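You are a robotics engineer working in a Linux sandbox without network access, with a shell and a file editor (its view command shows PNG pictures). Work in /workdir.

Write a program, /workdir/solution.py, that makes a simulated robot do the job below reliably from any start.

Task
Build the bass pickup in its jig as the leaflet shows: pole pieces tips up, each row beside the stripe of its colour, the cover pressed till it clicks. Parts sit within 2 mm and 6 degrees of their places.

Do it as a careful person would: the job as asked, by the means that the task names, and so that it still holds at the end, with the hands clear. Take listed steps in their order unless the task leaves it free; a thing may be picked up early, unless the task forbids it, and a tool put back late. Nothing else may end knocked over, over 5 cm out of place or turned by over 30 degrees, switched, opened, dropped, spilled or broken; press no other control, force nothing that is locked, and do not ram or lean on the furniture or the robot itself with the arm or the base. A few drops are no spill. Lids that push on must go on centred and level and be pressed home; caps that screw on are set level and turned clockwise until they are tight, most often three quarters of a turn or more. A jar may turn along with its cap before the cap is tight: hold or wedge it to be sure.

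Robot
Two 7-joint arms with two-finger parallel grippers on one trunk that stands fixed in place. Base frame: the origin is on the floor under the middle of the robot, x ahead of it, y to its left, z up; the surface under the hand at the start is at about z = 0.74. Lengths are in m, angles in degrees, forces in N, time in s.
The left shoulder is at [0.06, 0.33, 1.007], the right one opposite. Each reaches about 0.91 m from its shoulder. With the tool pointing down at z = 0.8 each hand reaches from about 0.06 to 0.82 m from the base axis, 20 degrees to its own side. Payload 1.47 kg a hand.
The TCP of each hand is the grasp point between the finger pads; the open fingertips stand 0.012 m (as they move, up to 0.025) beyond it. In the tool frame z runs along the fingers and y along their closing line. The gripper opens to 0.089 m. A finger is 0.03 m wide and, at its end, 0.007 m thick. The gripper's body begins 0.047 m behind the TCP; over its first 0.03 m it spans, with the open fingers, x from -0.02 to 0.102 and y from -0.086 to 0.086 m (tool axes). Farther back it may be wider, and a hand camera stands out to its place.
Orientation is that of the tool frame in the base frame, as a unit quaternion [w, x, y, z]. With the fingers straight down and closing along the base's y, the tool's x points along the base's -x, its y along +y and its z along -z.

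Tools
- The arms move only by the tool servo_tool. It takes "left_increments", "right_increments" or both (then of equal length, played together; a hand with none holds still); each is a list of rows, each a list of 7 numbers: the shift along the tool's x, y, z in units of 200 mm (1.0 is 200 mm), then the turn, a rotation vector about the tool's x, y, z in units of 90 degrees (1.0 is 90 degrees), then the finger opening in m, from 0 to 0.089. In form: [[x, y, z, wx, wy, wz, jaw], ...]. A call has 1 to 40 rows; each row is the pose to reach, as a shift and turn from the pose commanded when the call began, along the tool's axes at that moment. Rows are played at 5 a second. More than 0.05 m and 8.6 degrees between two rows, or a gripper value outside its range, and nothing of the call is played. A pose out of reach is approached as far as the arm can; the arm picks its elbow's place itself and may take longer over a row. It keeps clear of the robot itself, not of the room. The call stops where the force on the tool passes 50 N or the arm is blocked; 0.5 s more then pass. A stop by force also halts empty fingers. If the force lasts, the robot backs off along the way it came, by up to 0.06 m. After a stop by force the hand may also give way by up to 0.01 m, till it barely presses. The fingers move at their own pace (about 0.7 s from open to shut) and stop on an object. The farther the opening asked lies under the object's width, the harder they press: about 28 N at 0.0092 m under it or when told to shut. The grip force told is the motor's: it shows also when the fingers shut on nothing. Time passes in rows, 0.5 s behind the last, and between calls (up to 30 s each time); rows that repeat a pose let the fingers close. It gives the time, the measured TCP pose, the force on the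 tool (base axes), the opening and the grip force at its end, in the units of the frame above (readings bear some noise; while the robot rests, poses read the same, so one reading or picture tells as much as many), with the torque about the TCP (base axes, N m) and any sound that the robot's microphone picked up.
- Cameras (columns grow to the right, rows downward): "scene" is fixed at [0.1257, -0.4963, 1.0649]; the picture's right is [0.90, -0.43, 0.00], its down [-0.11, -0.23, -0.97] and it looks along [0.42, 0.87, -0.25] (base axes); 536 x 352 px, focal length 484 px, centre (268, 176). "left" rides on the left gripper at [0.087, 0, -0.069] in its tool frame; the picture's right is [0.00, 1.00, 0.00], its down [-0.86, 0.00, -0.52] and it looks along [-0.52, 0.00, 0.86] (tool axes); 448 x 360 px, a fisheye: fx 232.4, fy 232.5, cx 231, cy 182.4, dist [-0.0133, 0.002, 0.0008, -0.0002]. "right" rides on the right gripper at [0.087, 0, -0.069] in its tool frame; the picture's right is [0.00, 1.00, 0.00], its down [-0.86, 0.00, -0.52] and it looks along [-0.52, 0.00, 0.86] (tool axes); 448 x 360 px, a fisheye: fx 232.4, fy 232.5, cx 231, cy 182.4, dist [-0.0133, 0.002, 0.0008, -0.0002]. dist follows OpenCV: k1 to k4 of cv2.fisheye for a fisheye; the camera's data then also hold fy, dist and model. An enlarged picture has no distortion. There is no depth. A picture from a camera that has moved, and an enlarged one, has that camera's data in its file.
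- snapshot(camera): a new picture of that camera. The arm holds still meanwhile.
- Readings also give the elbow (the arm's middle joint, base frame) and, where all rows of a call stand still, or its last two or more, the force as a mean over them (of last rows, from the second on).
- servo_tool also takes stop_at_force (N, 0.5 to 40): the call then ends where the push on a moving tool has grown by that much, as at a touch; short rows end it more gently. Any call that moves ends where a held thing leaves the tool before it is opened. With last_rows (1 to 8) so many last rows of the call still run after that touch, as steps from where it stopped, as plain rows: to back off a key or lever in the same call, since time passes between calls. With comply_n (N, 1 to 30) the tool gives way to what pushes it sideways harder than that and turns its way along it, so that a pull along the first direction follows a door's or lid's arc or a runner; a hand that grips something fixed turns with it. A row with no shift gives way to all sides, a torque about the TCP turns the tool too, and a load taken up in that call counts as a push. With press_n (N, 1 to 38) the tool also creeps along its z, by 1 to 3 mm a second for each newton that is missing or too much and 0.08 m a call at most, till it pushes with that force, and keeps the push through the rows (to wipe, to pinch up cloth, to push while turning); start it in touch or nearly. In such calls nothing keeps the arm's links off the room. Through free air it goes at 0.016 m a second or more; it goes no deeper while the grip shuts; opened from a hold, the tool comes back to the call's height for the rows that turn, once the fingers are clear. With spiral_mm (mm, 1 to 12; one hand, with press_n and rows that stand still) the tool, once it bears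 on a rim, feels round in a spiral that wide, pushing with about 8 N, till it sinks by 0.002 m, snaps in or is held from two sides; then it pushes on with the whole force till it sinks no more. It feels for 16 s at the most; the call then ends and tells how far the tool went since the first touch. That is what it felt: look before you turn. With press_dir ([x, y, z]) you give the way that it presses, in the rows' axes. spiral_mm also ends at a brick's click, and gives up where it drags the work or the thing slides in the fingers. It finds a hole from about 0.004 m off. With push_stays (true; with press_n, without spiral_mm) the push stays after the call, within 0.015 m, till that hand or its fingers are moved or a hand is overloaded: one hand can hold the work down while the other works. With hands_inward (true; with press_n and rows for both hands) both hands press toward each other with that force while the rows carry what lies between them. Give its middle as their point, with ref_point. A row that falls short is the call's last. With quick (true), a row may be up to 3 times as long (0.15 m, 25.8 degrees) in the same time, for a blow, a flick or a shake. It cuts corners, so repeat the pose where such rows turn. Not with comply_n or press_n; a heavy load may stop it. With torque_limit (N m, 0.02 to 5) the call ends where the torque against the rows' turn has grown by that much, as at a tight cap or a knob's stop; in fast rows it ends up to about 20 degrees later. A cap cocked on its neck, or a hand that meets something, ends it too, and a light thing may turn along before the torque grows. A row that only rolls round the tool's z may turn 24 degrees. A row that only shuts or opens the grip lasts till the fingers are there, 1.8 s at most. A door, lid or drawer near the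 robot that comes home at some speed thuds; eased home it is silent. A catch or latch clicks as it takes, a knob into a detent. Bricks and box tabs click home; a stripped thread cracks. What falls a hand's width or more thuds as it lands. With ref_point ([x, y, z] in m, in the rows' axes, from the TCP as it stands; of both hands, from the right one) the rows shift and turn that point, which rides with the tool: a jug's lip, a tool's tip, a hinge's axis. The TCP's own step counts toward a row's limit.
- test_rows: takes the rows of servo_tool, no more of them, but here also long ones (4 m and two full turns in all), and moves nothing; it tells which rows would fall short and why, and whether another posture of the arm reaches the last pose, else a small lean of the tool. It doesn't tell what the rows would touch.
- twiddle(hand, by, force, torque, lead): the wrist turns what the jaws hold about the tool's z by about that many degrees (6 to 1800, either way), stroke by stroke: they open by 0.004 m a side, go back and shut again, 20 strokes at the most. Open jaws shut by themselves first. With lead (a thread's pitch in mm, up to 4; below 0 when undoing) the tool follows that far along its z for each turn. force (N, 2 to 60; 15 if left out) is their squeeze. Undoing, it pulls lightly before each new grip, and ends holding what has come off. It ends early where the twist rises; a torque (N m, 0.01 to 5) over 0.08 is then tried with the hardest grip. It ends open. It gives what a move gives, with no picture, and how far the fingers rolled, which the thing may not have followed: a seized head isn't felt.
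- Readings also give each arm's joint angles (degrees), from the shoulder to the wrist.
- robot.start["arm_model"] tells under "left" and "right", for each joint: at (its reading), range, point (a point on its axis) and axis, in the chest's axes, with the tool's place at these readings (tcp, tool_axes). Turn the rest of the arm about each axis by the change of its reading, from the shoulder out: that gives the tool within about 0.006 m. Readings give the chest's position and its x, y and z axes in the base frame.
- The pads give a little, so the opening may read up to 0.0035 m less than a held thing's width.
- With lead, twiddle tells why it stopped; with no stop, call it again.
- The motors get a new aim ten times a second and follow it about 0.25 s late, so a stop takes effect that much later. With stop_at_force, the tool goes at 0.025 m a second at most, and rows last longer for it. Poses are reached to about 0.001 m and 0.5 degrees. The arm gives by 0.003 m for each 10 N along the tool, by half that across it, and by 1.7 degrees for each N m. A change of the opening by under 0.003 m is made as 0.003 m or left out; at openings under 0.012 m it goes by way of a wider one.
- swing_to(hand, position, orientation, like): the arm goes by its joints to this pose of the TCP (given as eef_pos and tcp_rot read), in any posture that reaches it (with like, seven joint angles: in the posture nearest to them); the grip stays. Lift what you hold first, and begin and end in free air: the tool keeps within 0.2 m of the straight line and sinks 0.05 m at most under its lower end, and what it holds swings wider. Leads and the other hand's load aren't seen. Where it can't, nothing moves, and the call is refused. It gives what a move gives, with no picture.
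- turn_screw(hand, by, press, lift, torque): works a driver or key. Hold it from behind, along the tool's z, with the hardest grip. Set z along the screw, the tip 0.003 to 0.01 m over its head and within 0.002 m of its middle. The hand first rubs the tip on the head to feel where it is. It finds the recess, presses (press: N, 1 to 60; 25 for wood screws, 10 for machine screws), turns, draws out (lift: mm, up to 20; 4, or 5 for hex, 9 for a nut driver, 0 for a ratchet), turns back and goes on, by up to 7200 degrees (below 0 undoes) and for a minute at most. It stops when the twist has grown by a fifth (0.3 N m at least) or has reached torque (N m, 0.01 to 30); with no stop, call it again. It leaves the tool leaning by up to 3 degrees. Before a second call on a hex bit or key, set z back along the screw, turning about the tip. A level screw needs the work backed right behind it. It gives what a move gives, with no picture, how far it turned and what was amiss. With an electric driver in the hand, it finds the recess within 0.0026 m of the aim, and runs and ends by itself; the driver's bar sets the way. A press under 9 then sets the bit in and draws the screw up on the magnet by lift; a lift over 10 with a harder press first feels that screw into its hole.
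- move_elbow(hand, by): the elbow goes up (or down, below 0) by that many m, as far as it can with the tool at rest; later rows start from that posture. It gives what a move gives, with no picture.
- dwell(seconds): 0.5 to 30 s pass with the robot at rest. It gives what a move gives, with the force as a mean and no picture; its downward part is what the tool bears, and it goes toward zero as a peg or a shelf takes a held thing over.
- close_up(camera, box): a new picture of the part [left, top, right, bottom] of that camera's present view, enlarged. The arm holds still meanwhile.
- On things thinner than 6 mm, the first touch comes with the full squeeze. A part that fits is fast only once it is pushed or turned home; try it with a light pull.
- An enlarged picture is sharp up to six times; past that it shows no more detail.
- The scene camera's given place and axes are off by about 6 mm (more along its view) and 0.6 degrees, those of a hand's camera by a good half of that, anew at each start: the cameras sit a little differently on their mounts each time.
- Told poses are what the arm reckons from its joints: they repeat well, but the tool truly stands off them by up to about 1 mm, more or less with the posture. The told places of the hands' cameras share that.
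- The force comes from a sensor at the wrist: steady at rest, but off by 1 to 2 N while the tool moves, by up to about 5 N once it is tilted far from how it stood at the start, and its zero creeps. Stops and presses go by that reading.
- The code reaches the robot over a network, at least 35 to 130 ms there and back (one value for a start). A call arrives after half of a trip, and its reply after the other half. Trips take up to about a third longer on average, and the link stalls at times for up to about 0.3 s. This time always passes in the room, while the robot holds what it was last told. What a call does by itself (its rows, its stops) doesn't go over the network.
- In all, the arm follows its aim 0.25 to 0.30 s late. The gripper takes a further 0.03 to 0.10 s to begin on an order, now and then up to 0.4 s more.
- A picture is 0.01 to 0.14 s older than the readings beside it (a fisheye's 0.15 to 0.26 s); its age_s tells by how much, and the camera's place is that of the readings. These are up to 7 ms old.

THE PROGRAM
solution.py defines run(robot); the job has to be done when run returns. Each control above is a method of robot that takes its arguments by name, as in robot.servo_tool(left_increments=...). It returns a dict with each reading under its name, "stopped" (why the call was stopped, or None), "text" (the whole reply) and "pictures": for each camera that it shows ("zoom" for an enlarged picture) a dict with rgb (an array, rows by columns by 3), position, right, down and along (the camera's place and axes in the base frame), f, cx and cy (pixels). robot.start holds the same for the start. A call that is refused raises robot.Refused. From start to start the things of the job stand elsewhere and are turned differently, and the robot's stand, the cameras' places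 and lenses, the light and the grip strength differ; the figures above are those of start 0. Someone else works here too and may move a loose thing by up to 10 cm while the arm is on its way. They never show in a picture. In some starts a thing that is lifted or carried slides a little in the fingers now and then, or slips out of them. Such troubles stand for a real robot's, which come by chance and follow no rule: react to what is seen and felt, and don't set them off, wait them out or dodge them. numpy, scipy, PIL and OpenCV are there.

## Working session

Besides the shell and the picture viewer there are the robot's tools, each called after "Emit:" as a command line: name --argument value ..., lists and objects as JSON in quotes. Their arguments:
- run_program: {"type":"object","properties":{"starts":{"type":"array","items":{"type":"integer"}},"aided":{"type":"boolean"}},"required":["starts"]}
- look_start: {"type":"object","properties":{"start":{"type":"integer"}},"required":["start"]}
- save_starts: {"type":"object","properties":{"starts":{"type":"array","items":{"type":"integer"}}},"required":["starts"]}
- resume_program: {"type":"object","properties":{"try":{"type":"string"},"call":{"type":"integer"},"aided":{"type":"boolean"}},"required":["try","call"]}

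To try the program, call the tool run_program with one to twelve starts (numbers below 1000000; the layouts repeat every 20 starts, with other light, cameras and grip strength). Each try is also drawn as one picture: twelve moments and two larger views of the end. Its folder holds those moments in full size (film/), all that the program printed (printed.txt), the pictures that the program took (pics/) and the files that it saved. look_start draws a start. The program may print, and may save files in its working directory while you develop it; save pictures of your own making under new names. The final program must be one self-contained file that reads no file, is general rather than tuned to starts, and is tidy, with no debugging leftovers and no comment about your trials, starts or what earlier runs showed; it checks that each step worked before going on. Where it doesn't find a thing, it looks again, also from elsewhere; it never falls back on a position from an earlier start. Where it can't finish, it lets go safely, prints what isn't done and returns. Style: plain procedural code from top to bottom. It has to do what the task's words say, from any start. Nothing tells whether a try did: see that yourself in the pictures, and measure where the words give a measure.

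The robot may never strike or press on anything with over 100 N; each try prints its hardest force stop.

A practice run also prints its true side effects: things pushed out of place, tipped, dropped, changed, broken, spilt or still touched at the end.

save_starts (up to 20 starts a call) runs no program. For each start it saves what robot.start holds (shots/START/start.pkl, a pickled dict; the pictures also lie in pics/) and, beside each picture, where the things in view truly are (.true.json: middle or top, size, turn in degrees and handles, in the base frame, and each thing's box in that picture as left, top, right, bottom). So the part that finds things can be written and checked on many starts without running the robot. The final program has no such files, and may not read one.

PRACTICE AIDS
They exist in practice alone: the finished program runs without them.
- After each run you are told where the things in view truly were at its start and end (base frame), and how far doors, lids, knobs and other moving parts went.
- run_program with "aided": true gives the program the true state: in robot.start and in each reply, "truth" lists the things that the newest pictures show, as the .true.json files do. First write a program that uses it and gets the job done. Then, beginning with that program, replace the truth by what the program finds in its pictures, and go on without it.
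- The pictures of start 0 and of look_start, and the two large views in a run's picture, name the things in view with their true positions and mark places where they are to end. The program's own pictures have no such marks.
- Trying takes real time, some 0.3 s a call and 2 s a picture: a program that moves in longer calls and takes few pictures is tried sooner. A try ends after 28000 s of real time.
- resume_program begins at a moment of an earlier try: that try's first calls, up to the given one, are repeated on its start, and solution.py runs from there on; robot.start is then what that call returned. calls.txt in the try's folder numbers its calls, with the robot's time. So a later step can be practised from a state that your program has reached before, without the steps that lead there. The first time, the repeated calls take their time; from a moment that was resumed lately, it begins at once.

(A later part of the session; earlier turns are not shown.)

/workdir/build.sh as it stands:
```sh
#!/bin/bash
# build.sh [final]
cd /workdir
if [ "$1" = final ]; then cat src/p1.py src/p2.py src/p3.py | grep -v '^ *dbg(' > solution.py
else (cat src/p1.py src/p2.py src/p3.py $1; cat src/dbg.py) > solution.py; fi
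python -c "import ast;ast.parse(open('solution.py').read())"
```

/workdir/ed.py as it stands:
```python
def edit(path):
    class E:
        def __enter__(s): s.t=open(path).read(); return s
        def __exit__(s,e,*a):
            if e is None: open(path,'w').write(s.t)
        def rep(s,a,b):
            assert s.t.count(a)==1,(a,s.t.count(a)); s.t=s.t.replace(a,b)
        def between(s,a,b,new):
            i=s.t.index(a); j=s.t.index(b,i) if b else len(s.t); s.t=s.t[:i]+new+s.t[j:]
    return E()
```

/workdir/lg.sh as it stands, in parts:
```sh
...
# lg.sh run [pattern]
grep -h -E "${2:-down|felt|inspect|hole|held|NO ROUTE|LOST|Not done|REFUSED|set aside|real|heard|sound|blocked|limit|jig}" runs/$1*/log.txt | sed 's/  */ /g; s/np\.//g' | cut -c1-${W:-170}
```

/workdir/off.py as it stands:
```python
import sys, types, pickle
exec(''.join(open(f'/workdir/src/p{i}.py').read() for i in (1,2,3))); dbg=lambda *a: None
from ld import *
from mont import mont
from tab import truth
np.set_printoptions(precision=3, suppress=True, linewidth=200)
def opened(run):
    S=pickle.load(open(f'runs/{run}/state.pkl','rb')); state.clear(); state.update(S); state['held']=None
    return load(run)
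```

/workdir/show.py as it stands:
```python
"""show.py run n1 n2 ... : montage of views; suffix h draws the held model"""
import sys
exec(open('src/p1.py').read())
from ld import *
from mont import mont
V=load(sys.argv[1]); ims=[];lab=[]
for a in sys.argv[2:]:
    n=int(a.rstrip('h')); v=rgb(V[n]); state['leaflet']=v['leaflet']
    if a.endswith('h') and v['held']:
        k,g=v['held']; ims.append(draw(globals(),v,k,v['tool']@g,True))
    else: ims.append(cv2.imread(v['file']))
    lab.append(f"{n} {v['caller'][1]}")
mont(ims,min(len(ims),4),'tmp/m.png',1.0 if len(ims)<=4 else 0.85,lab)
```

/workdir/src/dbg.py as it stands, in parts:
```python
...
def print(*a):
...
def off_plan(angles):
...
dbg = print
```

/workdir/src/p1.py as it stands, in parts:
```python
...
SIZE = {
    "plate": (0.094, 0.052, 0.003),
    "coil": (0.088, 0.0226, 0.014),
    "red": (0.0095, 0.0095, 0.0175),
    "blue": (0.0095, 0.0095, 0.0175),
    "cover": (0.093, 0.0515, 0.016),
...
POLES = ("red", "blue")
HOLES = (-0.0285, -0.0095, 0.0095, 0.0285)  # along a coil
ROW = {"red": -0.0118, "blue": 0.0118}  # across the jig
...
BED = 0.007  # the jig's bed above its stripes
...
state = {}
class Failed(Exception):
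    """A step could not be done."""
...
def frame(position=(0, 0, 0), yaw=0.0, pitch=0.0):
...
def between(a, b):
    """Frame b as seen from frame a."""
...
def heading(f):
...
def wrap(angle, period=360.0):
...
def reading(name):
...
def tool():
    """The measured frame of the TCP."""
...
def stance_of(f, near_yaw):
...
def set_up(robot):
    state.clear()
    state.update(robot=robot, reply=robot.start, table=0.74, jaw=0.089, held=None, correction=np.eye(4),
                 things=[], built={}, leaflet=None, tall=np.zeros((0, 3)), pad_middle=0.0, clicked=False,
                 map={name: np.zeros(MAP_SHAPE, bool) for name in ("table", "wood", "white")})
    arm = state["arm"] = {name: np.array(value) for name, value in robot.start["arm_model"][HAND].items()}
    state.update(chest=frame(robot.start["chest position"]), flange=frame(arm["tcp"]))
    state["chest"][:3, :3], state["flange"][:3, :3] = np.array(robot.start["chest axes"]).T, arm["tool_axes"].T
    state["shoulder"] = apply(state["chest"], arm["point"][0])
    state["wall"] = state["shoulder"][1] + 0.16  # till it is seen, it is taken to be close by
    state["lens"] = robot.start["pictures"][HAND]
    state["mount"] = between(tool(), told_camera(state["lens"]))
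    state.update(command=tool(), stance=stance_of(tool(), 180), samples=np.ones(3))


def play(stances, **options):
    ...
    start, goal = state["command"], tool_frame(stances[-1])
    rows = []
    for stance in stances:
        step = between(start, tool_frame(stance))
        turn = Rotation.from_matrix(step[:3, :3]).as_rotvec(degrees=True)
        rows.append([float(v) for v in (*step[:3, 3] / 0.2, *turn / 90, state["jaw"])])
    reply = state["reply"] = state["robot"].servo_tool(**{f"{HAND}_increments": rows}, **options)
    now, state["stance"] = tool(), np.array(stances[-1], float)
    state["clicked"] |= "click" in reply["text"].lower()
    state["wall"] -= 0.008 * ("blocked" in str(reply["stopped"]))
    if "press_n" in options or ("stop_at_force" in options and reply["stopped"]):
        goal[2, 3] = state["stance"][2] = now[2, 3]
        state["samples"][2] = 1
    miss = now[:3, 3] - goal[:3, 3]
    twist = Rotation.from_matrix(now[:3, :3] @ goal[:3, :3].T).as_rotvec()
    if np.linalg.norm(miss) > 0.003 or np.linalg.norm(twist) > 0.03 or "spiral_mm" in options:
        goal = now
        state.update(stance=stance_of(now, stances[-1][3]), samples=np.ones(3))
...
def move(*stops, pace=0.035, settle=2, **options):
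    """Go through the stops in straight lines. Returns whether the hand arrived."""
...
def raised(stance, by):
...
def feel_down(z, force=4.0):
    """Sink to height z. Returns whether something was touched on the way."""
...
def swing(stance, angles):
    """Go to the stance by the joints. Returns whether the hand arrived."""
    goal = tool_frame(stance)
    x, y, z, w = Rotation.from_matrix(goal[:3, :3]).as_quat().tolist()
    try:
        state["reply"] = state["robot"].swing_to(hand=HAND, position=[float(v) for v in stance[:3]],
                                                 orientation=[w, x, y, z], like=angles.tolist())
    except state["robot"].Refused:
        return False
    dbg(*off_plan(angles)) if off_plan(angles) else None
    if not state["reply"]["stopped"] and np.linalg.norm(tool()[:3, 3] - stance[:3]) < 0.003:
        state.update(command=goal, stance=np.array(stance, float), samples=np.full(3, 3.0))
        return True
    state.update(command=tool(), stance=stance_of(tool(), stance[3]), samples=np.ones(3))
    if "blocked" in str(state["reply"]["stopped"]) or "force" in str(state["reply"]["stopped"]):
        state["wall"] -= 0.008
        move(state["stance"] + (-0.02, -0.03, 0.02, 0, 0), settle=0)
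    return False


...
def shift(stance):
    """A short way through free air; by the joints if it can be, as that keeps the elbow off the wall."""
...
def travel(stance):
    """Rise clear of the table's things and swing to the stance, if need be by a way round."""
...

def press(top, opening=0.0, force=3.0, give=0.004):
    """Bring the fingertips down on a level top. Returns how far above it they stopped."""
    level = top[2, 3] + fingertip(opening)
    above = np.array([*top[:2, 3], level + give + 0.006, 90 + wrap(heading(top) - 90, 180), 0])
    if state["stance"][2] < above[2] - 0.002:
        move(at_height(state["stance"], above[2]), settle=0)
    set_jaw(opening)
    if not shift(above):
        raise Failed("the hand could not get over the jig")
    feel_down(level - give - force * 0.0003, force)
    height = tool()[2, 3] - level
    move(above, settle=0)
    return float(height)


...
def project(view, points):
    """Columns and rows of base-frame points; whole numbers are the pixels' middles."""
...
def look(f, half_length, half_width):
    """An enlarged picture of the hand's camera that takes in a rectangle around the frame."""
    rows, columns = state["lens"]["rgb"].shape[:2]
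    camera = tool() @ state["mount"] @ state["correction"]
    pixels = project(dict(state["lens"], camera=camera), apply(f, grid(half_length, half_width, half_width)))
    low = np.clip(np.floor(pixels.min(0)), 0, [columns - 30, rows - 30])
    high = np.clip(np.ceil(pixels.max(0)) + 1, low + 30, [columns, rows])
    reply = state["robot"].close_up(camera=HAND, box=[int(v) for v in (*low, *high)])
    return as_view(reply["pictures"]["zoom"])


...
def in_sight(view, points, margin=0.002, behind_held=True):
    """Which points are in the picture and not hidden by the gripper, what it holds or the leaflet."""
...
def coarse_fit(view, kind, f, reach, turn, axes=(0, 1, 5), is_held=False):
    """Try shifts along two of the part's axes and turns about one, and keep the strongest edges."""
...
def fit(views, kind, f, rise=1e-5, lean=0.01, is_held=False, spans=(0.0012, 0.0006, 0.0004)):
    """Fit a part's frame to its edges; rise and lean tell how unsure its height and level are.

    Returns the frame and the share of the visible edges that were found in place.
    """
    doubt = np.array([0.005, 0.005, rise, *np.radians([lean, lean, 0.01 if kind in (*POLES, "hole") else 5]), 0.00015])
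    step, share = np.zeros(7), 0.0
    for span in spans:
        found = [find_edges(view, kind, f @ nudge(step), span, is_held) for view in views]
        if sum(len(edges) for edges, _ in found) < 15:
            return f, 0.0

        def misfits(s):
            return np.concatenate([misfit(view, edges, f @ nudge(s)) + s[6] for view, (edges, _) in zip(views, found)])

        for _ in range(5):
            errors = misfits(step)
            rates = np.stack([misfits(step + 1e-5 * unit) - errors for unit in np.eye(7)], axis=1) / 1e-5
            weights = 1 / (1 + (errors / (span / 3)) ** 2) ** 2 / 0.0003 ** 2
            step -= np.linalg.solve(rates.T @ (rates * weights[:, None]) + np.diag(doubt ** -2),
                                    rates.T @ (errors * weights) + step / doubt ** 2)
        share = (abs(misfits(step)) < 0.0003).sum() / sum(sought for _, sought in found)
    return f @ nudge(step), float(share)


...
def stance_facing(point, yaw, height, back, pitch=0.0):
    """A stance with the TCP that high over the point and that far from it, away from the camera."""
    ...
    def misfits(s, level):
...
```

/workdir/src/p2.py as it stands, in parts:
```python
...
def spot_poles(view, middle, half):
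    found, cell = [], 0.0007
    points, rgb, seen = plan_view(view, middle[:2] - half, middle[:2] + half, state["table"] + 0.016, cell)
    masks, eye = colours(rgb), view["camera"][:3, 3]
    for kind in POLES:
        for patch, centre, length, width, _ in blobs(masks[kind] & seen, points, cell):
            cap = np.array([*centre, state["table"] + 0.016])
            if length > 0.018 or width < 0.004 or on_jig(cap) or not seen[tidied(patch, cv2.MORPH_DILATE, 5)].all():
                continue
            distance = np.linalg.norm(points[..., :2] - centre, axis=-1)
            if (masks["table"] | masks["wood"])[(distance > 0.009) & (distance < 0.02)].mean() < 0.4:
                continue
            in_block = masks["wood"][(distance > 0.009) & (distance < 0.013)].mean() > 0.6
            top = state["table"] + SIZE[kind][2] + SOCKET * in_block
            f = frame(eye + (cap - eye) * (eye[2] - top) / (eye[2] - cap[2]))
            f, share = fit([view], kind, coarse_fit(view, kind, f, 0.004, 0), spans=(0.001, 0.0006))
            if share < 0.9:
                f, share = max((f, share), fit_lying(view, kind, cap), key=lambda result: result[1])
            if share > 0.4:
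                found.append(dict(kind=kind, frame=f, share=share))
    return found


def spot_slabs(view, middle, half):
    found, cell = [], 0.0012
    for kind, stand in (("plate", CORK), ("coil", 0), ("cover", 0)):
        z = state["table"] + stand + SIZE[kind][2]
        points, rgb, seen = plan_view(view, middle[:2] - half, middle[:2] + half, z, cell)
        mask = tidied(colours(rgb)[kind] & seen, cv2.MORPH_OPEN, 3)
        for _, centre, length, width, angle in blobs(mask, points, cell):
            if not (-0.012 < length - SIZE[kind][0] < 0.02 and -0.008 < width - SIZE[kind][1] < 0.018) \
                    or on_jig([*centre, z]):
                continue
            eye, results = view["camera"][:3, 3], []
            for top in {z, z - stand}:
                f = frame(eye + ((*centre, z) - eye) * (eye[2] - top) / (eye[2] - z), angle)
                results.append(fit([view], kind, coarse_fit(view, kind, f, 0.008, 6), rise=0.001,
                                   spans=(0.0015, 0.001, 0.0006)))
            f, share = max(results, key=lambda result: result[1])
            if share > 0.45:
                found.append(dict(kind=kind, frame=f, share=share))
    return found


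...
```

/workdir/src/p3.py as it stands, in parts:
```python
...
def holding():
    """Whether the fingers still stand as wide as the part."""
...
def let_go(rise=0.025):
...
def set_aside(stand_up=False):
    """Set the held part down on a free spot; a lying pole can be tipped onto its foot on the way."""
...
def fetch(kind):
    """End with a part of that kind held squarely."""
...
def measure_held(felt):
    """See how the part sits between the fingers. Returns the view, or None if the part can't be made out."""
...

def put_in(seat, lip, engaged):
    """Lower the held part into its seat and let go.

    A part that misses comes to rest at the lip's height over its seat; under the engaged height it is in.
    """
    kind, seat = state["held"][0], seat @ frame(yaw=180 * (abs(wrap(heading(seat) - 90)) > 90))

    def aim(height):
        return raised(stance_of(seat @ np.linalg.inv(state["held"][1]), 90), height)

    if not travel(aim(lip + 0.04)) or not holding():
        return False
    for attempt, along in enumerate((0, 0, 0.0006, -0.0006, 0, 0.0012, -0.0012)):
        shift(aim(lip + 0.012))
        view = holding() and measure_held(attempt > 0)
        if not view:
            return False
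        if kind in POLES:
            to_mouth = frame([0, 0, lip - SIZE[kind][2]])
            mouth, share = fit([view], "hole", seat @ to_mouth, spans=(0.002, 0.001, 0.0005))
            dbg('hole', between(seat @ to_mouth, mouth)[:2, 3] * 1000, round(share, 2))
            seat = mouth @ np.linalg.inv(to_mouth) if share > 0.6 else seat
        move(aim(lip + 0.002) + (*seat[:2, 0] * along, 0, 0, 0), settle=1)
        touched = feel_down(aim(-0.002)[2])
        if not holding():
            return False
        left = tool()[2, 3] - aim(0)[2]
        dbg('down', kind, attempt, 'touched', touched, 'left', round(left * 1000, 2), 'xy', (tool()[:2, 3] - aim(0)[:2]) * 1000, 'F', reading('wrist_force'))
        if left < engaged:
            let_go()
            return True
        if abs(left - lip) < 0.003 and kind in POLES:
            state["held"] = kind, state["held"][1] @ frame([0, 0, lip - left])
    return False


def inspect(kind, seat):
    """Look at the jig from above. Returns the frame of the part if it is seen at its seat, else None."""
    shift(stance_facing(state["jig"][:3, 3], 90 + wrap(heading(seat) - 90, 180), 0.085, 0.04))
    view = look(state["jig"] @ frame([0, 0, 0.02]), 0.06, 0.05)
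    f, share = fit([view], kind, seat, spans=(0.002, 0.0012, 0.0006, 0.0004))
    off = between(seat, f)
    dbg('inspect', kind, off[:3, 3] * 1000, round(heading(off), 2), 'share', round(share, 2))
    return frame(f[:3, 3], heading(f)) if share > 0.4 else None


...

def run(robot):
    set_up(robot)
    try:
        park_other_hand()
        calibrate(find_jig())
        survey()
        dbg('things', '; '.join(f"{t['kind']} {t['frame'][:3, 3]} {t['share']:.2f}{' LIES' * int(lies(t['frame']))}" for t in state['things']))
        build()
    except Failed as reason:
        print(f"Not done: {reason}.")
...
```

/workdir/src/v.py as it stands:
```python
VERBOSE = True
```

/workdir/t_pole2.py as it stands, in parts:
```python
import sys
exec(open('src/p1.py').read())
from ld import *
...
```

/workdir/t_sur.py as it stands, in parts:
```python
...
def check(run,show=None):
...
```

```bash
cd /workdir && cat runs/022_start0/log.txt | cut -c1-200
```

```text
[367s v1 c327] start [-1.7222  0.0261] 0.75 0.203 [0.5786 0.3095 0.8375] [0.5794 0.2234 0.9072]
[369s v2 c330] swing [-0.5316 -0.7844] 0.88 0.216 [0.578  0.3094 0.8383] [0.5787 0.2227 0.9076]
[369s v3 c331] again [-0.7035 -0.0166] 1.0 0.216 [0.578  0.3094 0.8383] [0.5789 0.2228 0.9077]
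[370s v4 c333] servo [0.25  0.111] 1.0 0.188 [0.5781 0.3096 0.8382] [0.5791 0.2224 0.9074]
[372s v5 c336] swing [0.3625 0.2023] 1.0 0.218 [0.5785 0.3105 0.8377] [0.5793 0.2228 0.9069]
[372s v6 c337] again [ 1.1901 -0.0293] 1.0 0.207 [0.5785 0.3105 0.8377] [0.5793 0.2228 0.9069]
[373s v7 c339] servo [ 0.1459 -0.0575] 1.0 0.213 [0.5786 0.3102 0.838 ] [0.5793 0.2231 0.9072]
[376s v8 c342] swing [0.7806 0.0943] 1.0 0.212 [0.579  0.3092 0.8382] [0.5794 0.2224 0.9072]
[376s v9 c343] again [ 0.1387 -0.218 ] 0.55 0.212 [0.579  0.3092 0.8382] [0.5794 0.2225 0.9069]
[376s v10 c345] servo [0.1431 0.0848] 0.92 0.187 [0.5788 0.3093 0.8377] [0.5794 0.2224 0.9068]
[383s v11 c351] [0.2, -0.2, -2.4]
[383s v11 c351] real 39 views 11
```

```bash
cd /workdir && cat > e1.py <<'EOF'
from ed import edit
with edit('src/p1.py') as e:
    e.rep('''pad_middle=0.0, clicked=False,''','''pad_middle=0.0, clicked=False, swaying=False,''')
    e.rep('''    state["clicked"] |= "click" in reply["text"].lower()
''','''    state["clicked"] |= any(word in str(reply.get("heard")) for word in ("snap", "click"))
    state["swaying"] = False
''')
    e.rep('''    dbg(*off_plan(angles))''','''    state["swaying"] = True
    dbg(*off_plan(angles))''')
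    e.rep('''    rows, columns = state["lens"]["rgb"].shape[:2]
''','''    if state["swaying"]:
        state.update(reply=state["robot"].dwell(seconds=0.8), swaying=False)
    rows, columns = state["lens"]["rgb"].shape[:2]
''')
    e.rep('''def press(top, opening=0.0, force=3.0, give=0.004):''','''def press(top, force=3.0, opening=0.0, give=0.004):''')
    e.rep('''    feel_down(level - give - force * 0.0003, force)
    height = tool()[2, 3] - level
    move(above, settle=0)
''','''    feel_down(level - give - force * 0.0005, force)
    height = tool()[2, 3] - level
    if not move(above, settle=0):
        move(above, settle=0)
''')
with edit('src/p3.py') as e:
    e.between('def put_in(','def run(','''def put_in(seat, lip, engaged):
    """Lower the held part into its seat and let go. Returns the seat as it was last seen, or None.

    A part that misses comes to rest at the lip's height over its seat; under the engaged height it is in.
    """
    kind, seat = state["held"][0], seat @ frame(yaw=180 * (abs(wrap(heading(seat) - 90)) > 90))

    def aim(height):
        return raised(stance_of(seat @ np.linalg.inv(state["held"][1]), 90), height)

    if not travel(aim(lip + 0.04)) or not holding():
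        return None
    for attempt, aside in enumerate(((0, 0), (0, 0), (0, 6), (0, -6), (6, 0), (-6, 0), (0, 12), (0, -12))):
        shift(aim(lip + 0.012))
        view = holding() and measure_held(attempt > 0)
        if not view:
            return None
        if kind in POLES:
            to_mouth = frame([0, 0, lip - SIZE[kind][2]])
            mouth, share = fit([view], "hole", seat @ to_mouth, spans=(0.002, 0.001, 0.0005))
            dbg('hole', between(seat @ to_mouth, mouth)[:2, 3] * 1000, round(share, 2))
            seat = mouth @ np.linalg.inv(to_mouth) if share > 0.6 else seat
        move(aim(lip + 0.002) + np.array([*aside, 0, 0, 0]) * 0.0001, settle=1)
        if not holding():
            return None
        touched = feel_down(aim(-0.002)[2])
        if not holding():
            return None
        left = tool()[2, 3] - aim(0)[2]
        dbg('down', kind, attempt, 'touched', touched, 'left', round(left * 1000, 2), 'xy', (tool()[:2, 3] - aim(0)[:2]) * 1000, 'F', reading('wrist_force'))
        if left < engaged:
            let_go()
            return seat
        if abs(left - lip) < 0.003 and kind in POLES:
            state["held"] = kind, state["held"][1] @ frame([0, 0, lip - left])
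    return None


def inspect(kind, seat):
    """Look at the jig from above. Returns the frame of the part if it is seen at its seat, else None."""
    shift(stance_facing(state["jig"][:3, 3], 90 + wrap(heading(seat) - 90, 180), 0.085, 0.04))
    view = look(state["jig"] @ frame([0, 0, 0.02]), 0.06, 0.05)
    f, share = fit([view], kind, seat, spans=(0.002, 0.0012, 0.0006, 0.0004))
    off = between(seat, f)
    dbg('inspect', kind, off[:3, 3] * 1000, round(heading(off), 2), 'share', round(share, 2))
    return frame(f[:3, 3], heading(f)) if share > 0.4 and np.linalg.norm(off[:3, 3]) < 0.002 else None


def press_home(kind, seat):
    """Press the part down; the cover till it clicks. Returns how far it then stands proud of its seat."""
    if kind != "cover":
        return press(seat, 8 if kind == "coil" else 3)
    state["clicked"] = False
    for force in (22, 36, 40):
        press(seat, force, opening=0.037)
        if state["clicked"]:
            return press(seat, opening=0.037)
    raise Failed("the cover did not click")


def install(kind, seat, lip, engaged):
    """Fetch a part, put it in, and feel and see that it sits. Returns its frame."""
    for _ in range(4):
        fetch(kind)
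        place = put_in(seat, lip, engaged)
        if place is not None:
            proud = press_home(kind, place)
            dbg(kind, 'felt', round(proud * 1000, 2))
            place = inspect(kind, place @ frame([0, 0, proud]))
            if place is not None and abs(proud) < 0.0015:
                return place
            raise Failed(f"the {kind} part does not sit in its place")
        if holding():
            set_aside()
    raise Failed(f"the {kind} part would not go in")


def build():
    built = state["built"]
    built["plate"] = install("plate", state["jig"] @ frame([0, 0, BED + SIZE["plate"][2]]), 0.002, 0.0015)
    plate = built["plate"] @ frame(yaw=180 * (abs(heading(between(state["jig"], built["plate"]))) > 90))
    for colour in POLES:
        built[colour] = install("coil", plate @ frame([0, ROW[colour], SIZE["coil"][2]]), 0.008, 0.006)
    for colour, u in product(POLES, HOLES):
        install(colour, built[colour] @ frame([-u, 0, SIZE[colour][2] - SIZE["coil"][2]]), 0.014, 0.009)
    install("cover", plate @ frame([0, 0, SIZE["cover"][2]]), 0.014, 0.003)
    dbg('DONE')


''')
EOF
python e1.py && sed -i 's/off = between(seat, f)/off = between(seat, f)/' src/p3.py && python t_sur.py 020_start0 020_start2 019_start3
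```

```text
020_start0 pl:1/1 co:.5 co:MISS[0.441 0.296] re:.7/.5 bl:.5 bl:MISS[0.556 0.087] re:1/1 bl:.5 re:.5/.5 re:.7 bl:.7 co:.7/.6 FALSE []
020_start2 pl:1/.9 co:.6/.5 co:.7 re:1 bl:.5/.4 bl:.5 re:.8 bl:1 re:.6 re:1/1/.6 bl:.6/.5 co:.8 FALSE []
019_start3 pl:1/1/.9/.9 co:.6 co:.6/.5 re:.6/.6 bl:.7 bl:1/.8/1 re:.5 bl:1 re:.5 re:1/.8/.5/.5 bl:.7/.5 co:.9/.7 FALSE []
```

```bash
cd /workdir && cat > e1.py <<'EOF'
from ed import edit
with edit('src/p1.py') as e:
    e.rep('''        share = (abs(misfits(step)) < 0.0003).sum() / sum(sought for _, sought in found)
''','''        near = np.maximum(0.0003, 0.8 / np.concatenate([edges[:, 7] for edges, _ in found]))
        share = (abs(misfits(step)) < near).sum() / sum(sought for _, sought in found)
''')
EOF
python e1.py; python t_sur.py 020_start0 020_start2 019_start3; cat > t_x.py <<'EOF'
exec(open('t_sur.py').read().split("if __name__")[0])
V,idx,mids=check('020_start0')
for kind,c in (('coil',(0.441,0.296,0.754)),('blue',(0.556,0.087,0.7575)),('blue',(0.419,0.119,0.7575)),('red',(0.655,0.172,0.7575))):
    ims=[]
    for n in idx:
        v=rgb(V[n]); p=project(v,np.array([c]))[0]
        if in_sight(v,np.array([c]))[0]:
            f=coarse_fit(v,kind,frame(c,8),0.004,0); f,s=fit([v],kind,f,spans=(0.001,0.0006))
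            s2=fit([v],kind,f,spans=(0.0015,0.001))[1]
            print(kind,n,p,round(s,2),round(s2,2),f[:3,3], v['rgb'][int(p[1]),int(p[0])], v['rgb'].shape)
EOF
python t_x.py
```

```text
020_start0 pl:1/1 co:.7/.7 co:.8/.9 re:1/.7 bl:.6/.5 bl:.5/.6 re:1/1 bl:.6 re:.6/.8 re:.9/.6 bl:.9/.6 co:.9/.9 FALSE []
020_start2 pl:1/1 co:.8/.8 co:.9/.9 re:1/.7 bl:.6/.6 bl:.6/.7 re:1/.5 bl:1/.5 re:.7/.7 re:1/1/.6/1 bl:.8/.7/.7 co:.9 FALSE []
019_start3 pl:1/1/1/1 co:.9/.9 co:.8/.9 re:.7/.8 bl:.9/.6 bl:1/1/1/.7 re:.7/.6 bl:1 re:.6/.6 re:1/1/.7/.8 bl:.8/.6 co:.9/.9 FALSE [('coil', array([0.568, 0.236]), 0.5, 10)]
020_start0 pl:1/1 co:.7/.7 co:.8/.9 re:1/.7 bl:.6/.5 bl:.5/.6 re:1/1 bl:.6 re:.6/.8 re:.9/.6 bl:.9/.6 co:.9/.9 FALSE []
coil 9 [193.331 254.89 ] 0.73 0.72 [0.441 0.294 0.754] [60.    59.077 59.8  ] (448, 448, 3)
coil 11 [168.064 407.864] 0.8 0.74 [0.441 0.295 0.754] [42.222 38.182 41.294] (448, 448, 3)
blue 10 [388.416  27.665] 0.67 0.7 [0.555 0.084 0.757] [ 74.366 104.828 197.364] (448, 448, 3)
blue 11 [ 78.737 234.255] 1.0 1.0 [0.556 0.086 0.757] [105.556 126.545 193.853] (448, 448, 3)
blue 12 [398.427 300.914] 1.0 1.0 [0.557 0.086 0.757] [108.657 128.78  194.589] (448, 448, 3)
blue 13 [ 84.303 397.271] 0.58 0.58 [0.556 0.085 0.757] [ 58.286  85.835 164.273] (448, 448, 3)
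blue 14 [402.487 421.024] 0.65 0.78 [0.556 0.088 0.757] [ 64.516  89.684 155.557] (448, 448, 3)
blue 11 [213.482 269.568] 0.67 1.0 [0.417 0.119 0.757] [ 58.889  86.182 165.176] (448, 448, 3)
blue 13 [182.989 415.866] 0.55 0.57 [0.42  0.118 0.757] [ 52.571  80.188 157.182] (448, 448, 3)
red 10 [297.892 183.698] 0.62 0.67 [0.655 0.17  0.757] [190.423  71.724  69.727] (448, 448, 3)
red 12 [336.252 365.008] 0.72 1.0 [0.657 0.172 0.757] [182.687  65.561  61.579] (448, 448, 3)
red 13 [ 19.912 444.828] 0.94 0.89 [0.656 0.172 0.757] [179.429  66.635  68.545] (448, 448, 3)
```

```bash
cd /workdir && sed -i 's/            if share > 0.4:\n                found/XX/' src/p2.py && python - <<'EOF'
from ed import edit
with edit('src/p2.py') as e:
    e.rep('if share > 0.4:','if share > 0.3:')
    e.rep('if share > 0.45:','if share > 0.55:')
EOF
python t_sur.py 020_start0 020_start2 019_start3; ./build.sh src/v.py
```

```text
020_start0 pl:1/1 co:.7/.7 co:.8/.9 re:1/.7 bl:.6/.5 bl:.5/.6 re:1/1 bl:.6 re:.6/.8 re:.9/.6 bl:.9/.6 co:.9/.9 FALSE []
020_start2 pl:1/1 co:.8/.8 co:.9/.9 re:1/.7 bl:.6/.6 bl:.6/.7 re:1/.5 bl:1/.5 re:.7/.7 re:1/1/.6/1 bl:.8/.7/.7 co:.9 FALSE []
019_start3 pl:1/1/1/1 co:.9/.9 co:.8/.9 re:.7/.8 bl:.9/.6 bl:1/1/1/.7 re:.7/.6 bl:1 re:.6/.6 re:1/1/.7/.8 bl:.8/.6 co:.9/.9 FALSE []
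```

Emit:
run_program --starts '[1,2,4,5]'

```text
start 1: the program ran to its end; ended at 340 s after 310 calls; force stops 0; side effects: none; picture: runs/023_start1/film.png
truly, at the start (base frame, m): brass base plate middle [0.538, 0.349, 0.757], turned -117.0 degrees; pickup coil middle [0.682, 0.183, 0.747], turned -57.0 degrees; pickup coil middle [0.423, 0.189, 0.747], turned -155.0 degrees; red-tipped pole piece middle [0.446, 0.121, 0.749], turned 42.0 degrees; blue-tipped pole piece middle [0.59, 0.024, 0.749], turned 47.0 degrees; blue-tipped pole piece middle [0.452, -0.036, 0.745], turned -92.0 degrees; red-tipped pole piece middle [0.567, -0.016, 0.749], turned 21.0 degrees; blue-tipped pole piece middle [0.603, 0.084, 0.749], turned -84.0 degrees; red-tipped pole piece middle [0.525, 0.028, 0.754], turned -90.0 degrees; red-tipped pole piece middle [0.63, 0.044, 0.749], turned 103.0 degrees; blue-tipped pole piece middle [0.529, -0.099, 0.749], turned 168.0 degrees; eight-hole pickup cover middle [0.656, -0.041, 0.748], turned -72.0 degrees; magnet block middle [0.507, 0.012, 0.745], turned -90.0 degrees; white power lead middle [0.466, -0.21, 0.742]; white power plug middle [0.577, -0.186, 0.745], turned 90.0 degrees; white power plug middle [0.577, -0.234, 0.745], turned 90.0 degrees
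truly, at the end (base frame, m): brass base plate middle [0.579, 0.17, 0.765], turned -90.0 degrees; pickup coil middle [0.567, 0.17, 0.77], turned -90.0 degrees; pickup coil middle [0.591, 0.17, 0.77], turned -90.0 degrees; red-tipped pole piece middle [0.567, 0.18, 0.772], turned 39.0 degrees; blue-tipped pole piece middle [0.59, 0.024, 0.749], turned 47.0 degrees; blue-tipped pole piece middle [0.452, -0.036, 0.745], turned -92.0 degrees; red-tipped pole piece middle [0.567, 0.199, 0.772], turned 20.0 degrees; blue-tipped pole piece middle [0.603, 0.084, 0.749], turned -84.0 degrees; red-tipped pole piece middle [0.532, 0.027, 0.755], turned -76.0 degrees; red-tipped pole piece middle [0.567, 0.161, 0.772], turned 103.0 degrees; blue-tipped pole piece middle [0.529, -0.099, 0.749], turned 168.0 degrees; eight-hole pickup cover middle [0.656, -0.041, 0.748], turned -72.0 degrees; magnet block middle [0.51, 0.012, 0.745], turned -91.0 degrees; white power plug middle [0.577, -0.186, 0.745], turned 90.0 degrees; yellow patch lead middle [0.457, -0.32, 0.743]; pickup leaflet middle [0.84, 0.164, 0.873], turned -93.0 degrees

start 2: the program ran to its end; ended at 162 s after 138 calls; force stops 0; side effects: none; picture: runs/023_start2/film.png
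truly, at the start (base frame, m): brass base plate middle [0.582, 0.337, 0.757], turned -69.0 degrees; pickup coil middle [0.443, 0.299, 0.747], turned -20.0 degrees; pickup coil middle [0.345, 0.311, 0.747], turned -108.0 degrees; red-tipped pole piece middle [0.398, 0.136, 0.749], turned 124.0 degrees; blue-tipped pole piece middle [0.358, 0.182, 0.749], turned 115.0 degrees; blue-tipped pole piece middle [0.447, 0.106, 0.749], turned 30.0 degrees; red-tipped pole piece middle [0.43, -0.045, 0.754], turned -90.0 degrees; blue-tipped pole piece middle [0.419, 0.18, 0.749], turned -156.0 degrees; red-tipped pole piece middle [0.62, 0.135, 0.749], turned 1.0 degrees; red-tipped pole piece middle [0.555, 0.003, 0.749], turned -121.0 degrees; blue-tipped pole piece middle [0.563, -0.083, 0.749], turned 64.0 degrees; eight-hole pickup cover middle [0.62, 0.019, 0.748], turned -89.0 degrees; magnet block middle [0.448, 0.0, 0.745], turned -90.0 degrees; white power lead middle [0.416, -0.21, 0.742]; white power plug middle [0.527, -0.186, 0.745], turned 90.0 degrees; white power plug middle [0.527, -0.234, 0.745], turned 90.0 degrees
truly, at the end (base frame, m): brass base plate middle [0.528, 0.17, 0.765], turned -90.0 degrees; pickup coil middle [0.443, 0.301, 0.747], turned -21.0 degrees; pickup coil middle [0.452, 0.275, 0.76], turned 130.0 degrees; red-tipped pole piece middle [0.398, 0.136, 0.749], turned 124.0 degrees; blue-tipped pole piece middle [0.358, 0.182, 0.749], turned 115.0 degrees; blue-tipped pole piece middle [0.447, 0.106, 0.749], turned 30.0 degrees; red-tipped pole piece middle [0.43, -0.045, 0.754], turned -90.0 degrees; blue-tipped pole piece middle [0.419, 0.18, 0.749], turned -156.0 degrees; red-tipped pole piece middle [0.62, 0.135, 0.749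], turned 1.0 degrees; red-tipped pole piece middle [0.555, 0.003, 0.749], turned -121.0 degrees; blue-tipped pole piece middle [0.563, -0.083, 0.749], turned 64.0 degrees; eight-hole pickup cover middle [0.62, 0.019, 0.748], turned -89.0 degrees; white power plug middle [0.527, -0.186, 0.745], turned 90.0 degrees; white power plug middle [0.527, -0.234, 0.745], turned 90.0 degrees; white power lead middle [0.416, -0.21, 0.742]; magnet block middle [0.448, 0.0, 0.745], turned -90.0 degrees

start 4: the program ran to its end; ended at 134 s after 110 calls; force stops 0; side effects: none; picture: runs/023_start4/film.png
truly, at the start (base frame, m): brass base plate middle [0.553, 0.215, 0.757], turned -117.0 degrees; pickup coil middle [0.265, 0.293, 0.747], turned -145.0 degrees; pickup coil middle [0.349, 0.411, 0.747], turned 6.0 degrees; red-tipped pole piece middle [0.487, 0.079, 0.749], turned -119.0 degrees; blue-tipped pole piece middle [0.334, 0.187, 0.749], turned 135.0 degrees; blue-tipped pole piece middle [0.475, -0.044, 0.749], turned 62.0 degrees; red-tipped pole piece middle [0.429, -0.071, 0.749], turned 69.0 degrees; blue-tipped pole piece middle [0.327, 0.221, 0.749], turned 152.0 degrees; red-tipped pole piece middle [0.448, 0.045, 0.749], turned -94.0 degrees; red-tipped pole piece middle [0.258, 0.057, 0.749], turned 42.0 degrees; blue-tipped pole piece middle [0.415, -0.014, 0.749], turned 67.0 degrees; eight-hole pickup cover middle [0.553, 0.076, 0.748], turned -118.0 degrees; magnet block middle [0.348, 0.0, 0.745], turned -90.0 degrees; white power plug middle [0.427, -0.186, 0.745], turned 90.0 degrees; white power lead middle [0.316, -0.21, 0.742]; white power plug middle [0.427, -0.234, 0.745], turned 90.0 degrees
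truly, at the end (base frame, m): brass base plate middle [0.428, 0.17, 0.765], turned -90.0 degrees; pickup coil middle [0.265, 0.293, 0.747], turned -145.0 degrees; pickup coil middle [0.349, 0.411, 0.747], turned 6.0 degrees; red-tipped pole piece middle [0.487, 0.079, 0.749], turned -119.0 degrees; blue-tipped pole piece middle [0.334, 0.187, 0.749], turned 135.0 degrees; blue-tipped pole piece middle [0.475, -0.044, 0.749], turned 62.0 degrees; red-tipped pole piece middle [0.429, -0.071, 0.749], turned 69.0 degrees; blue-tipped pole piece middle [0.327, 0.221, 0.749], turned 152.0 degrees; red-tipped pole piece middle [0.448, 0.045, 0.749], turned -94.0 degrees; red-tipped pole piece middle [0.258, 0.057, 0.749], turned 42.0 degrees; blue-tipped pole piece middle [0.415, -0.014, 0.749], turned 67.0 degrees; eight-hole pickup cover middle [0.553, 0.076, 0.748], turned -118.0 degrees; white power plug middle [0.427, -0.186, 0.745], turned 90.0 degrees; white power plug middle [0.427, -0.234, 0.745], turned 90.0 degrees; white power lead middle [0.316, -0.21, 0.742]; magnet block middle [0.348, 0.0, 0.745], turned -90.0 degrees

start 5: the program ran to its end; ended at 522 s after 457 calls; force stops 0; side effects: none; picture: runs/023_start5/film.png
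truly, at the start (base frame, m): brass base plate middle [0.664, 0.368, 0.757], turned -86.0 degrees; pickup coil middle [0.486, 0.42, 0.747], turned 136.0 degrees; pickup coil middle [0.478, 0.217, 0.747], turned -8.0 degrees; blue-tipped pole piece middle [0.437, 0.141, 0.749], turned 31.0 degrees; blue-tipped pole piece middle [0.45, -0.027, 0.749], turned -161.0 degrees; red-tipped pole piece middle [0.604, -0.121, 0.749], turned 18.0 degrees; red-tipped pole piece middle [0.632, -0.035, 0.749], turned 166.0 degrees; blue-tipped pole piece middle [0.589, -0.156, 0.749], turned -161.0 degrees; eight-hole pickup cover middle [0.698, -0.036, 0.748], turned 80.0 degrees; magnet block middle [0.548, 0.0, 0.745], turned -90.0 degrees; white power lead middle [0.516, -0.21, 0.742]; yellow patch lead middle [0.506, -0.32, 0.743]; white power plug middle [0.627, -0.186, 0.745], turned 90.0 degrees; white power plug middle [0.627, -0.234, 0.745], turned 90.0 degrees
truly, at the end (base frame, m): brass base plate middle [0.629, 0.171, 0.765], turned -90.0 degrees; pickup coil middle [0.617, 0.171, 0.77], turned 90.0 degrees; pickup coil middle [0.641, 0.171, 0.77], turned -89.0 degrees; red-tipped pole piece middle [0.617, 0.199, 0.772], turned 80.0 degrees; blue-tipped pole piece middle [0.641, 0.161, 0.772], turned 34.0 degrees; blue-tipped pole piece middle [0.641, 0.18, 0.772], turned -165.0 degrees; red-tipped pole piece middle [0.617, 0.142, 0.772], turned 11.0 degrees; blue-tipped pole piece middle [0.64, 0.199, 0.772], turned -112.0 degrees; red-tipped pole piece middle [0.617, 0.161, 0.772], turned 81.0 degrees; red-tipped pole piece middle [0.617, 0.18, 0.772], turned 169.0 degrees; blue-tipped pole piece middle [0.641, 0.142, 0.772], turned -157.0 degrees; eight-hole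 pickup cover middle [0.698, -0.036, 0.748], turned 80.0 degrees; magnet block middle [0.548, 0.0, 0.745], turned -90.0 degrees; white power plug middle [0.627, -0.186, 0.745], turned 90.0 degrees; white power lead middle [0.516, -0.21, 0.742]; white power plug middle [0.627, -0.234, 0.745], turned 90.0 degrees
```

```bash
cd /workdir; for s in 1 2; do echo == $s; grep -v -E "^\S+ \S+ \S+     (servo|swing|dwell)|route 1|way \{|stereo" runs/023_start$s/log.txt | sed 's/  */ /g; s/np\.//g; s/array//g' | cut -c1-165 | tail -$((s==1?62:24)); done
```

```text
== 1
[127s v26 c108] second look [ 0.128 -0.2416 -0.0554] height 14.227175079882247 share 0.77
[131s v26 c111] gripped 0.0229 25.6 dz -0.010037792865569273
[138s v27 c117] held coil 0 change [ 0.4191 -0.1344 -0.3742] [ 0. 0. -0.2862] share 0.92
[140s v27 c119] down coil 0 touched True left 4.14 xy [0.4916 0.2627] F [0.5, -0.2, -0.2]
[147s v27 c125] coil felt -0.1
[150s v28 c128] inspect coil [-0.0526 -0.309 -0.0003] 0.02 share 0.89
[155s v29 c132] first look red [ 0.567 -0.0159 0.7577] moved 0.0008 (([ 0.5676, -0.0155, 0.7577]), 0.87, False_)
[158s v30 c135] second look [ 0.4507 -0.1661 -0.1591] height 17.34085097371352 share 1.0
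[162s v30 c138] gripped 0.0096 27.1 dz -0.21334305988573998
[168s v31 c144] held red 0 change [-0.2158 0.2536 -0.2646] [-1.2803 0.8955 0. ] share 0.97
[168s v31 c144] hole [0.1389 0.1888] 1.0
[170s v31 c146] down red 0 touched True left 3.37 xy [0.5755 0.5717] F [-0.1, -0.1, 0.7]
[177s v31 c152] red felt -0.1
[180s v32 c155] inspect red [ 1.3425 -0.316 -0. ] -0.0 share 0.92
[185s v33 c159] first look red [0.4466 0.1211 0.7577] moved 0.0005 (([0.4463, 0.1215, 0.7577]), 1.0, False_)
[188s v34 c162] second look [ 0.2312 -0.0898 -0.0878] height 17.41218040398229 share 1.0
[191s v34 c165] gripped 0.0096 27.9 dz 0.31532750984963887
[198s v35 c171] held red 0 change [-0.33 0.1469 -0.0898] [-0.7222 0.3731 0. ] share 0.97
[198s v35 c171] hole [ 1.0809 -0.5525] 1.0
[200s v35 c173] down red 0 touched True left 3.64 xy [0.3786 0.0709] F [0.3, -0.3, 0.3]
[207s v35 c179] red felt 0.0
[210s v36 c182] inspect red [ 0.0313 0.1409 -0. ] 0.0 share 0.92
[214s v37 c186] first look red [0.6296 0.0436 0.7577] moved 0.0003 (([0.6298, 0.0438, 0.7577]), 0.83, False_)
[217s v38 c189] second look [ 0.326 -0.0938 -0.049 ] height 17.450971027076157 share 1.0
[221s v38 c192] gripped 0.0093 27.6 dz 0.3765368867513219
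[228s v39 c198] held red 0.002 change [-0.7637 -0.0101 -0.0443] [ 0.6648 -0.5661 -0. ] share 0.97
[228s v39 c198] hole [ 0.7099 -0.6758] 1.0
[231s v39 c200] down red 0 touched True left 3.78 xy [ 0.0967 -0.2569] F [0.4, 0.1, 0.3]
[238s v39 c206] red felt -0.1
[241s v40 c209] inspect red [ 0.685 -0.0205 -0. ] 0.0 share 0.72
[246s v41 c213] first look red [0.5253 0.0276 0.7632] moved 0.0004 (([0.5249, 0.0278, 0.7632]), 0.87, False_)
[248s v42 c216] second look [ 0.2985 -0.3497 -0.3273] height 22.672691352980667 share 1.0
[252s v42 c219] gripped 0.0 23.0 dz 3.954816560846508
[252s v42 c219] LOST red 0.0
[258s v43 c225] first look red [0.5252 0.0274 0.7629] moved 0.0049 (([0.5301, 0.0272, 0.7632]), 0.72, False_)
[260s v44 c228] second look [ 0.1932 -0.0973 -0.1413] height 22.858657777785396 share 0.87
[264s v44 c231] gripped 0.0 22.2 dz 3.1688501360487287
[264s v44 c231] LOST red 0.0
[270s v45 c237] first look red [0.5303 0.0271 0.7631] moved 0.0027 (([0.533 , 0.027 , 0.7632]), 0.83, False_)
[272s v46 c240] second look [ 0.317 -0.4042 -0.5455] height 22.45443695444682 share 0.48
[276s v47 c244] first look red [0.533 0.027 0.7632] moved 0.0001 (([0.5331, 0.0271, 0.7632]), 0.8, False_)
[279s v48 c247] second look [ 0.5115 -0.4309 -0.5264] height 22.473561272863705 share 0.48
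[283s v49 c251] first look red [0.5331 0.0271 0.7632] moved 0.0002 (([0.5333, 0.027 , 0.7632]), 0.82, False_)
[286s v50 c254] second look [ 0.0739 -0.1812 -0.3309] height 22.669058332486113 share 0.47
[289s v51 c258] first look red [0.5333 0.027 0.7632] moved 0.0002 (([0.5331, 0.027 , 0.7632]), 0.82, False_)
[292s v52 c261] second look [ 0.4173 -0.3649 -0.4159] height 22.584039462142602 share 0.48
[296s v53 c265] first look red [0.5331 0.027 0.7632] moved 0.0002 (([0.5329, 0.027 , 0.7632]), 0.82, False_)
[298s v54 c268] second look [ 0.4215 -0.3451 -0.3952] height 22.6047839550233 share 0.47
[302s v55 c272] first look red [0.5329 0.027 0.7632] moved 0.0002 (([0.5331, 0.027 , 0.7632]), 0.83, False_)
[305s v56 c275] second look [ 0.3305 -0.3007 -0.4161] height 22.583911864062944 share 0.47
[308s v57 c279] first look red [0.5331 0.027 0.7632] moved 0.0 (([0.5331, 0.0271, 0.7632]), 0.8, False_)
[311s v58 c282] second look [ 0.4766 -0.4093 -0.5355] height 22.464446939866043 share 0.48
[315s v59 c286] first look red [0.5331 0.0271 0.7632] moved 0.0002 (([0.5331, 0.0269, 0.7632]), 0.82, False_)
[318s v60 c289] second look [ 0.3341 -0.1994 -0.3058] height 22.694150580207626 share 0.48
[321s v61 c293] first look red [0.5331 0.0269 0.7632] moved 0.0002 (([0.5331, 0.0271, 0.7632]), 0.8, False_)
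[324s v62 c296] second look [ 0.3497 -0.3469 -0.4693] height 22.53071725343647 share 0.47
[328s v63 c300] first look red [0.5331 0.0271 0.7632] moved 0.0002 (([0.5333, 0.027 , 0.7632]), 0.85, False_)
[331s v64 c303] second look [ 0.168 0.6429 -2.0439] height 20.956109539418065 share 0.57
[334s v64 c306] gripped 0.0 21.9 dz 4.471398374409574
[334s v64 c306] LOST red 0.0
[338s v64 c309] Not done: no red part could be found and taken.
[339s v64 c310] real 516 views 64
== 2
[35s v7 c26] calib z 755.2897298748813 felt 753.0330901930099
[35s v7 c26] jig [527.7417 170.1034 753.0333] -89.81 corr [-0.3529 1.4288 3.3191] [ 0.1594 0.0535 -0.0082] med 0.022 6
[50s v15 c43] things plate [0.5811 0.3374 0.7561] 1.00; red [0.3973 0.1356 0.7581] 1.00; blue [0.3573 0.1817 0.7581] 1.00; blue [0.4181 0.1799 0.7581] 1.00; red [ 0.
[59s v16 c47] first look plate [0.5811 0.3374 0.7561] moved 0.0004 (([0.5815, 0.3374, 0.7553]), 1.0, False_)
[62s v17 c50] second look [ 0.0015 -0.2545 0.2487] height 14.916320317764352 share 0.83
[66s v17 c53] gripped 0.0521 24.7 dz 0.7600788806380043
[72s v18 c59] held plate 0 change [ 0.0479 -0.0973 -0.4423] [ 0. -0.0001 0.1798] share 0.83
[74s v18 c61] down plate 0 touched True left 1.03 xy [0.4555 0.5888] F [0.1, 0.4, 0.2]
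[82s v18 c67] plate felt -0.2
[84s v19 c70] inspect plate [ 0.5868 -0.5675 0.0001] 0.16 share 0.86
[90s v20 c74] first look coil [0.343 0.3106 0.7529] moved 0.002 (([0.345 , 0.311 , 0.7547]), 0.87, False_)
[93s v21 c77] second look [-0.0097 0.058 0.0946] height 14.190797502267372 share 0.8
[97s v21 c80] gripped 0.0225 26.1 dz 0.4263397847283912
[101s v21 c83] off plan [-111. -19. 128. 123. 21. 47. -85.] [ 19. 1. -25. 10. 4. -1. -15.]
[101s v21 c83] route 2 [ 0.5165 0.1706 0.8453 90.3573 -0. ] J [-111. -19. 128. 123. 21. 47. -85.]
[105s v21 c85] LOST coil 0.0124
[110s v22 c89] first look coil [0.443 0.2999 0.7541] moved 1 None
[122s v28 c102] off plan [-114. -33. 152. 73. 15. 78. -52.] [ 3. -1. -5. -0. 3. 1. -2.]
[138s v36 c118] off plan [-113. -32. 151. 74. 15. 77. -11.] [ 4. -2. -6. -0. 3. 1. -2.]
[146s v38 c122] off plan [ -71. -17. 63. 122. 16. 67. -146.] [ 6. 2. -4. 0. -3. -1. 2.]
[156s v44 c134] off plan [-116. -34. 153. 71. 15. 79. -92.] [ 3. -1. -6. 0. 3. 0. -2.]
[157s v46 c137] Not done: no coil part could be found and taken.
[162s v46 c138] real 248 views 46
```

```bash
cd /workdir && grep -A9 "v41 c213" runs/023_start1/log.txt | cut -c1-330 | sed 's/np\.//g; s/array//g'; python show.py 023_start1 40 41 42 43
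```

```text
[246s v41 c213] first look red [0.5253 0.0276 0.7632] moved 0.0004 (([0.5249, 0.0278, 0.7632]), 0.87, False_)
[246s v41 c213] way {'stance': ([ 0.5249,  0.0278,  0.7841, 90.    ,  0.    ]), 'opening': 0.0175, 'square': True, 'cost': float64(0.0012000000000024864), 'gap': 0.006439727368739594, 'merit': float64(0.0037999999999975137)}
[246s v41 c214]     swing_to [0.5254, 0.0282, 0.8004] stopped: None J [59.3, 32.1, -29.3, 106.9, 21.0, 46.6, -70.8] F [-0.2, -0.4, -0.3] []
[247s v41 c215]     dwell [0.5249, 0.0279, 0.8007] stopped: None J [59.3, 31.9, -29.3, 107.1, 21.0, 46.4, -70.9] F [0.4, -0.4, -0.1] []
[248s v42 c216] stereo height 4.409050185103805
[248s v42 c216] second look [ 0.2985 -0.3497 -0.3273] height 22.672691352980667 share 1.0
[248s v42 c217]     servo_tool [0.5251, 0.0276, 0.794] stopped: None J [59.0, 32.7, -28.8, 107.1, 21.4, 45.7, -71.1] F [0.5, -0.3, -0.2] []
[249s v42 c218]     servo_tool [0.5256, 0.0277, 0.7841] stopped: None J [58.4, 33.8, -28.1, 107.1, 22.0, 44.6, -71.5] F [0.3, -0.1, -0.3] []
[251s v42 c219]     servo_tool [0.5272, 0.0269, 0.7877] stopped: stopped in row 2 (left hand): the held thing left the tool; the commanded pose is now the measured one J [58.4, 33.5, -28.2, 107.0, 21.8, 44.7, -71.4] F [0.1, -0.4, 0.7] []
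[252s v42 c219] gripped 0.0 23.0 dz 3.954816560846508
[252s v42 c219] LOST red 0.0
```

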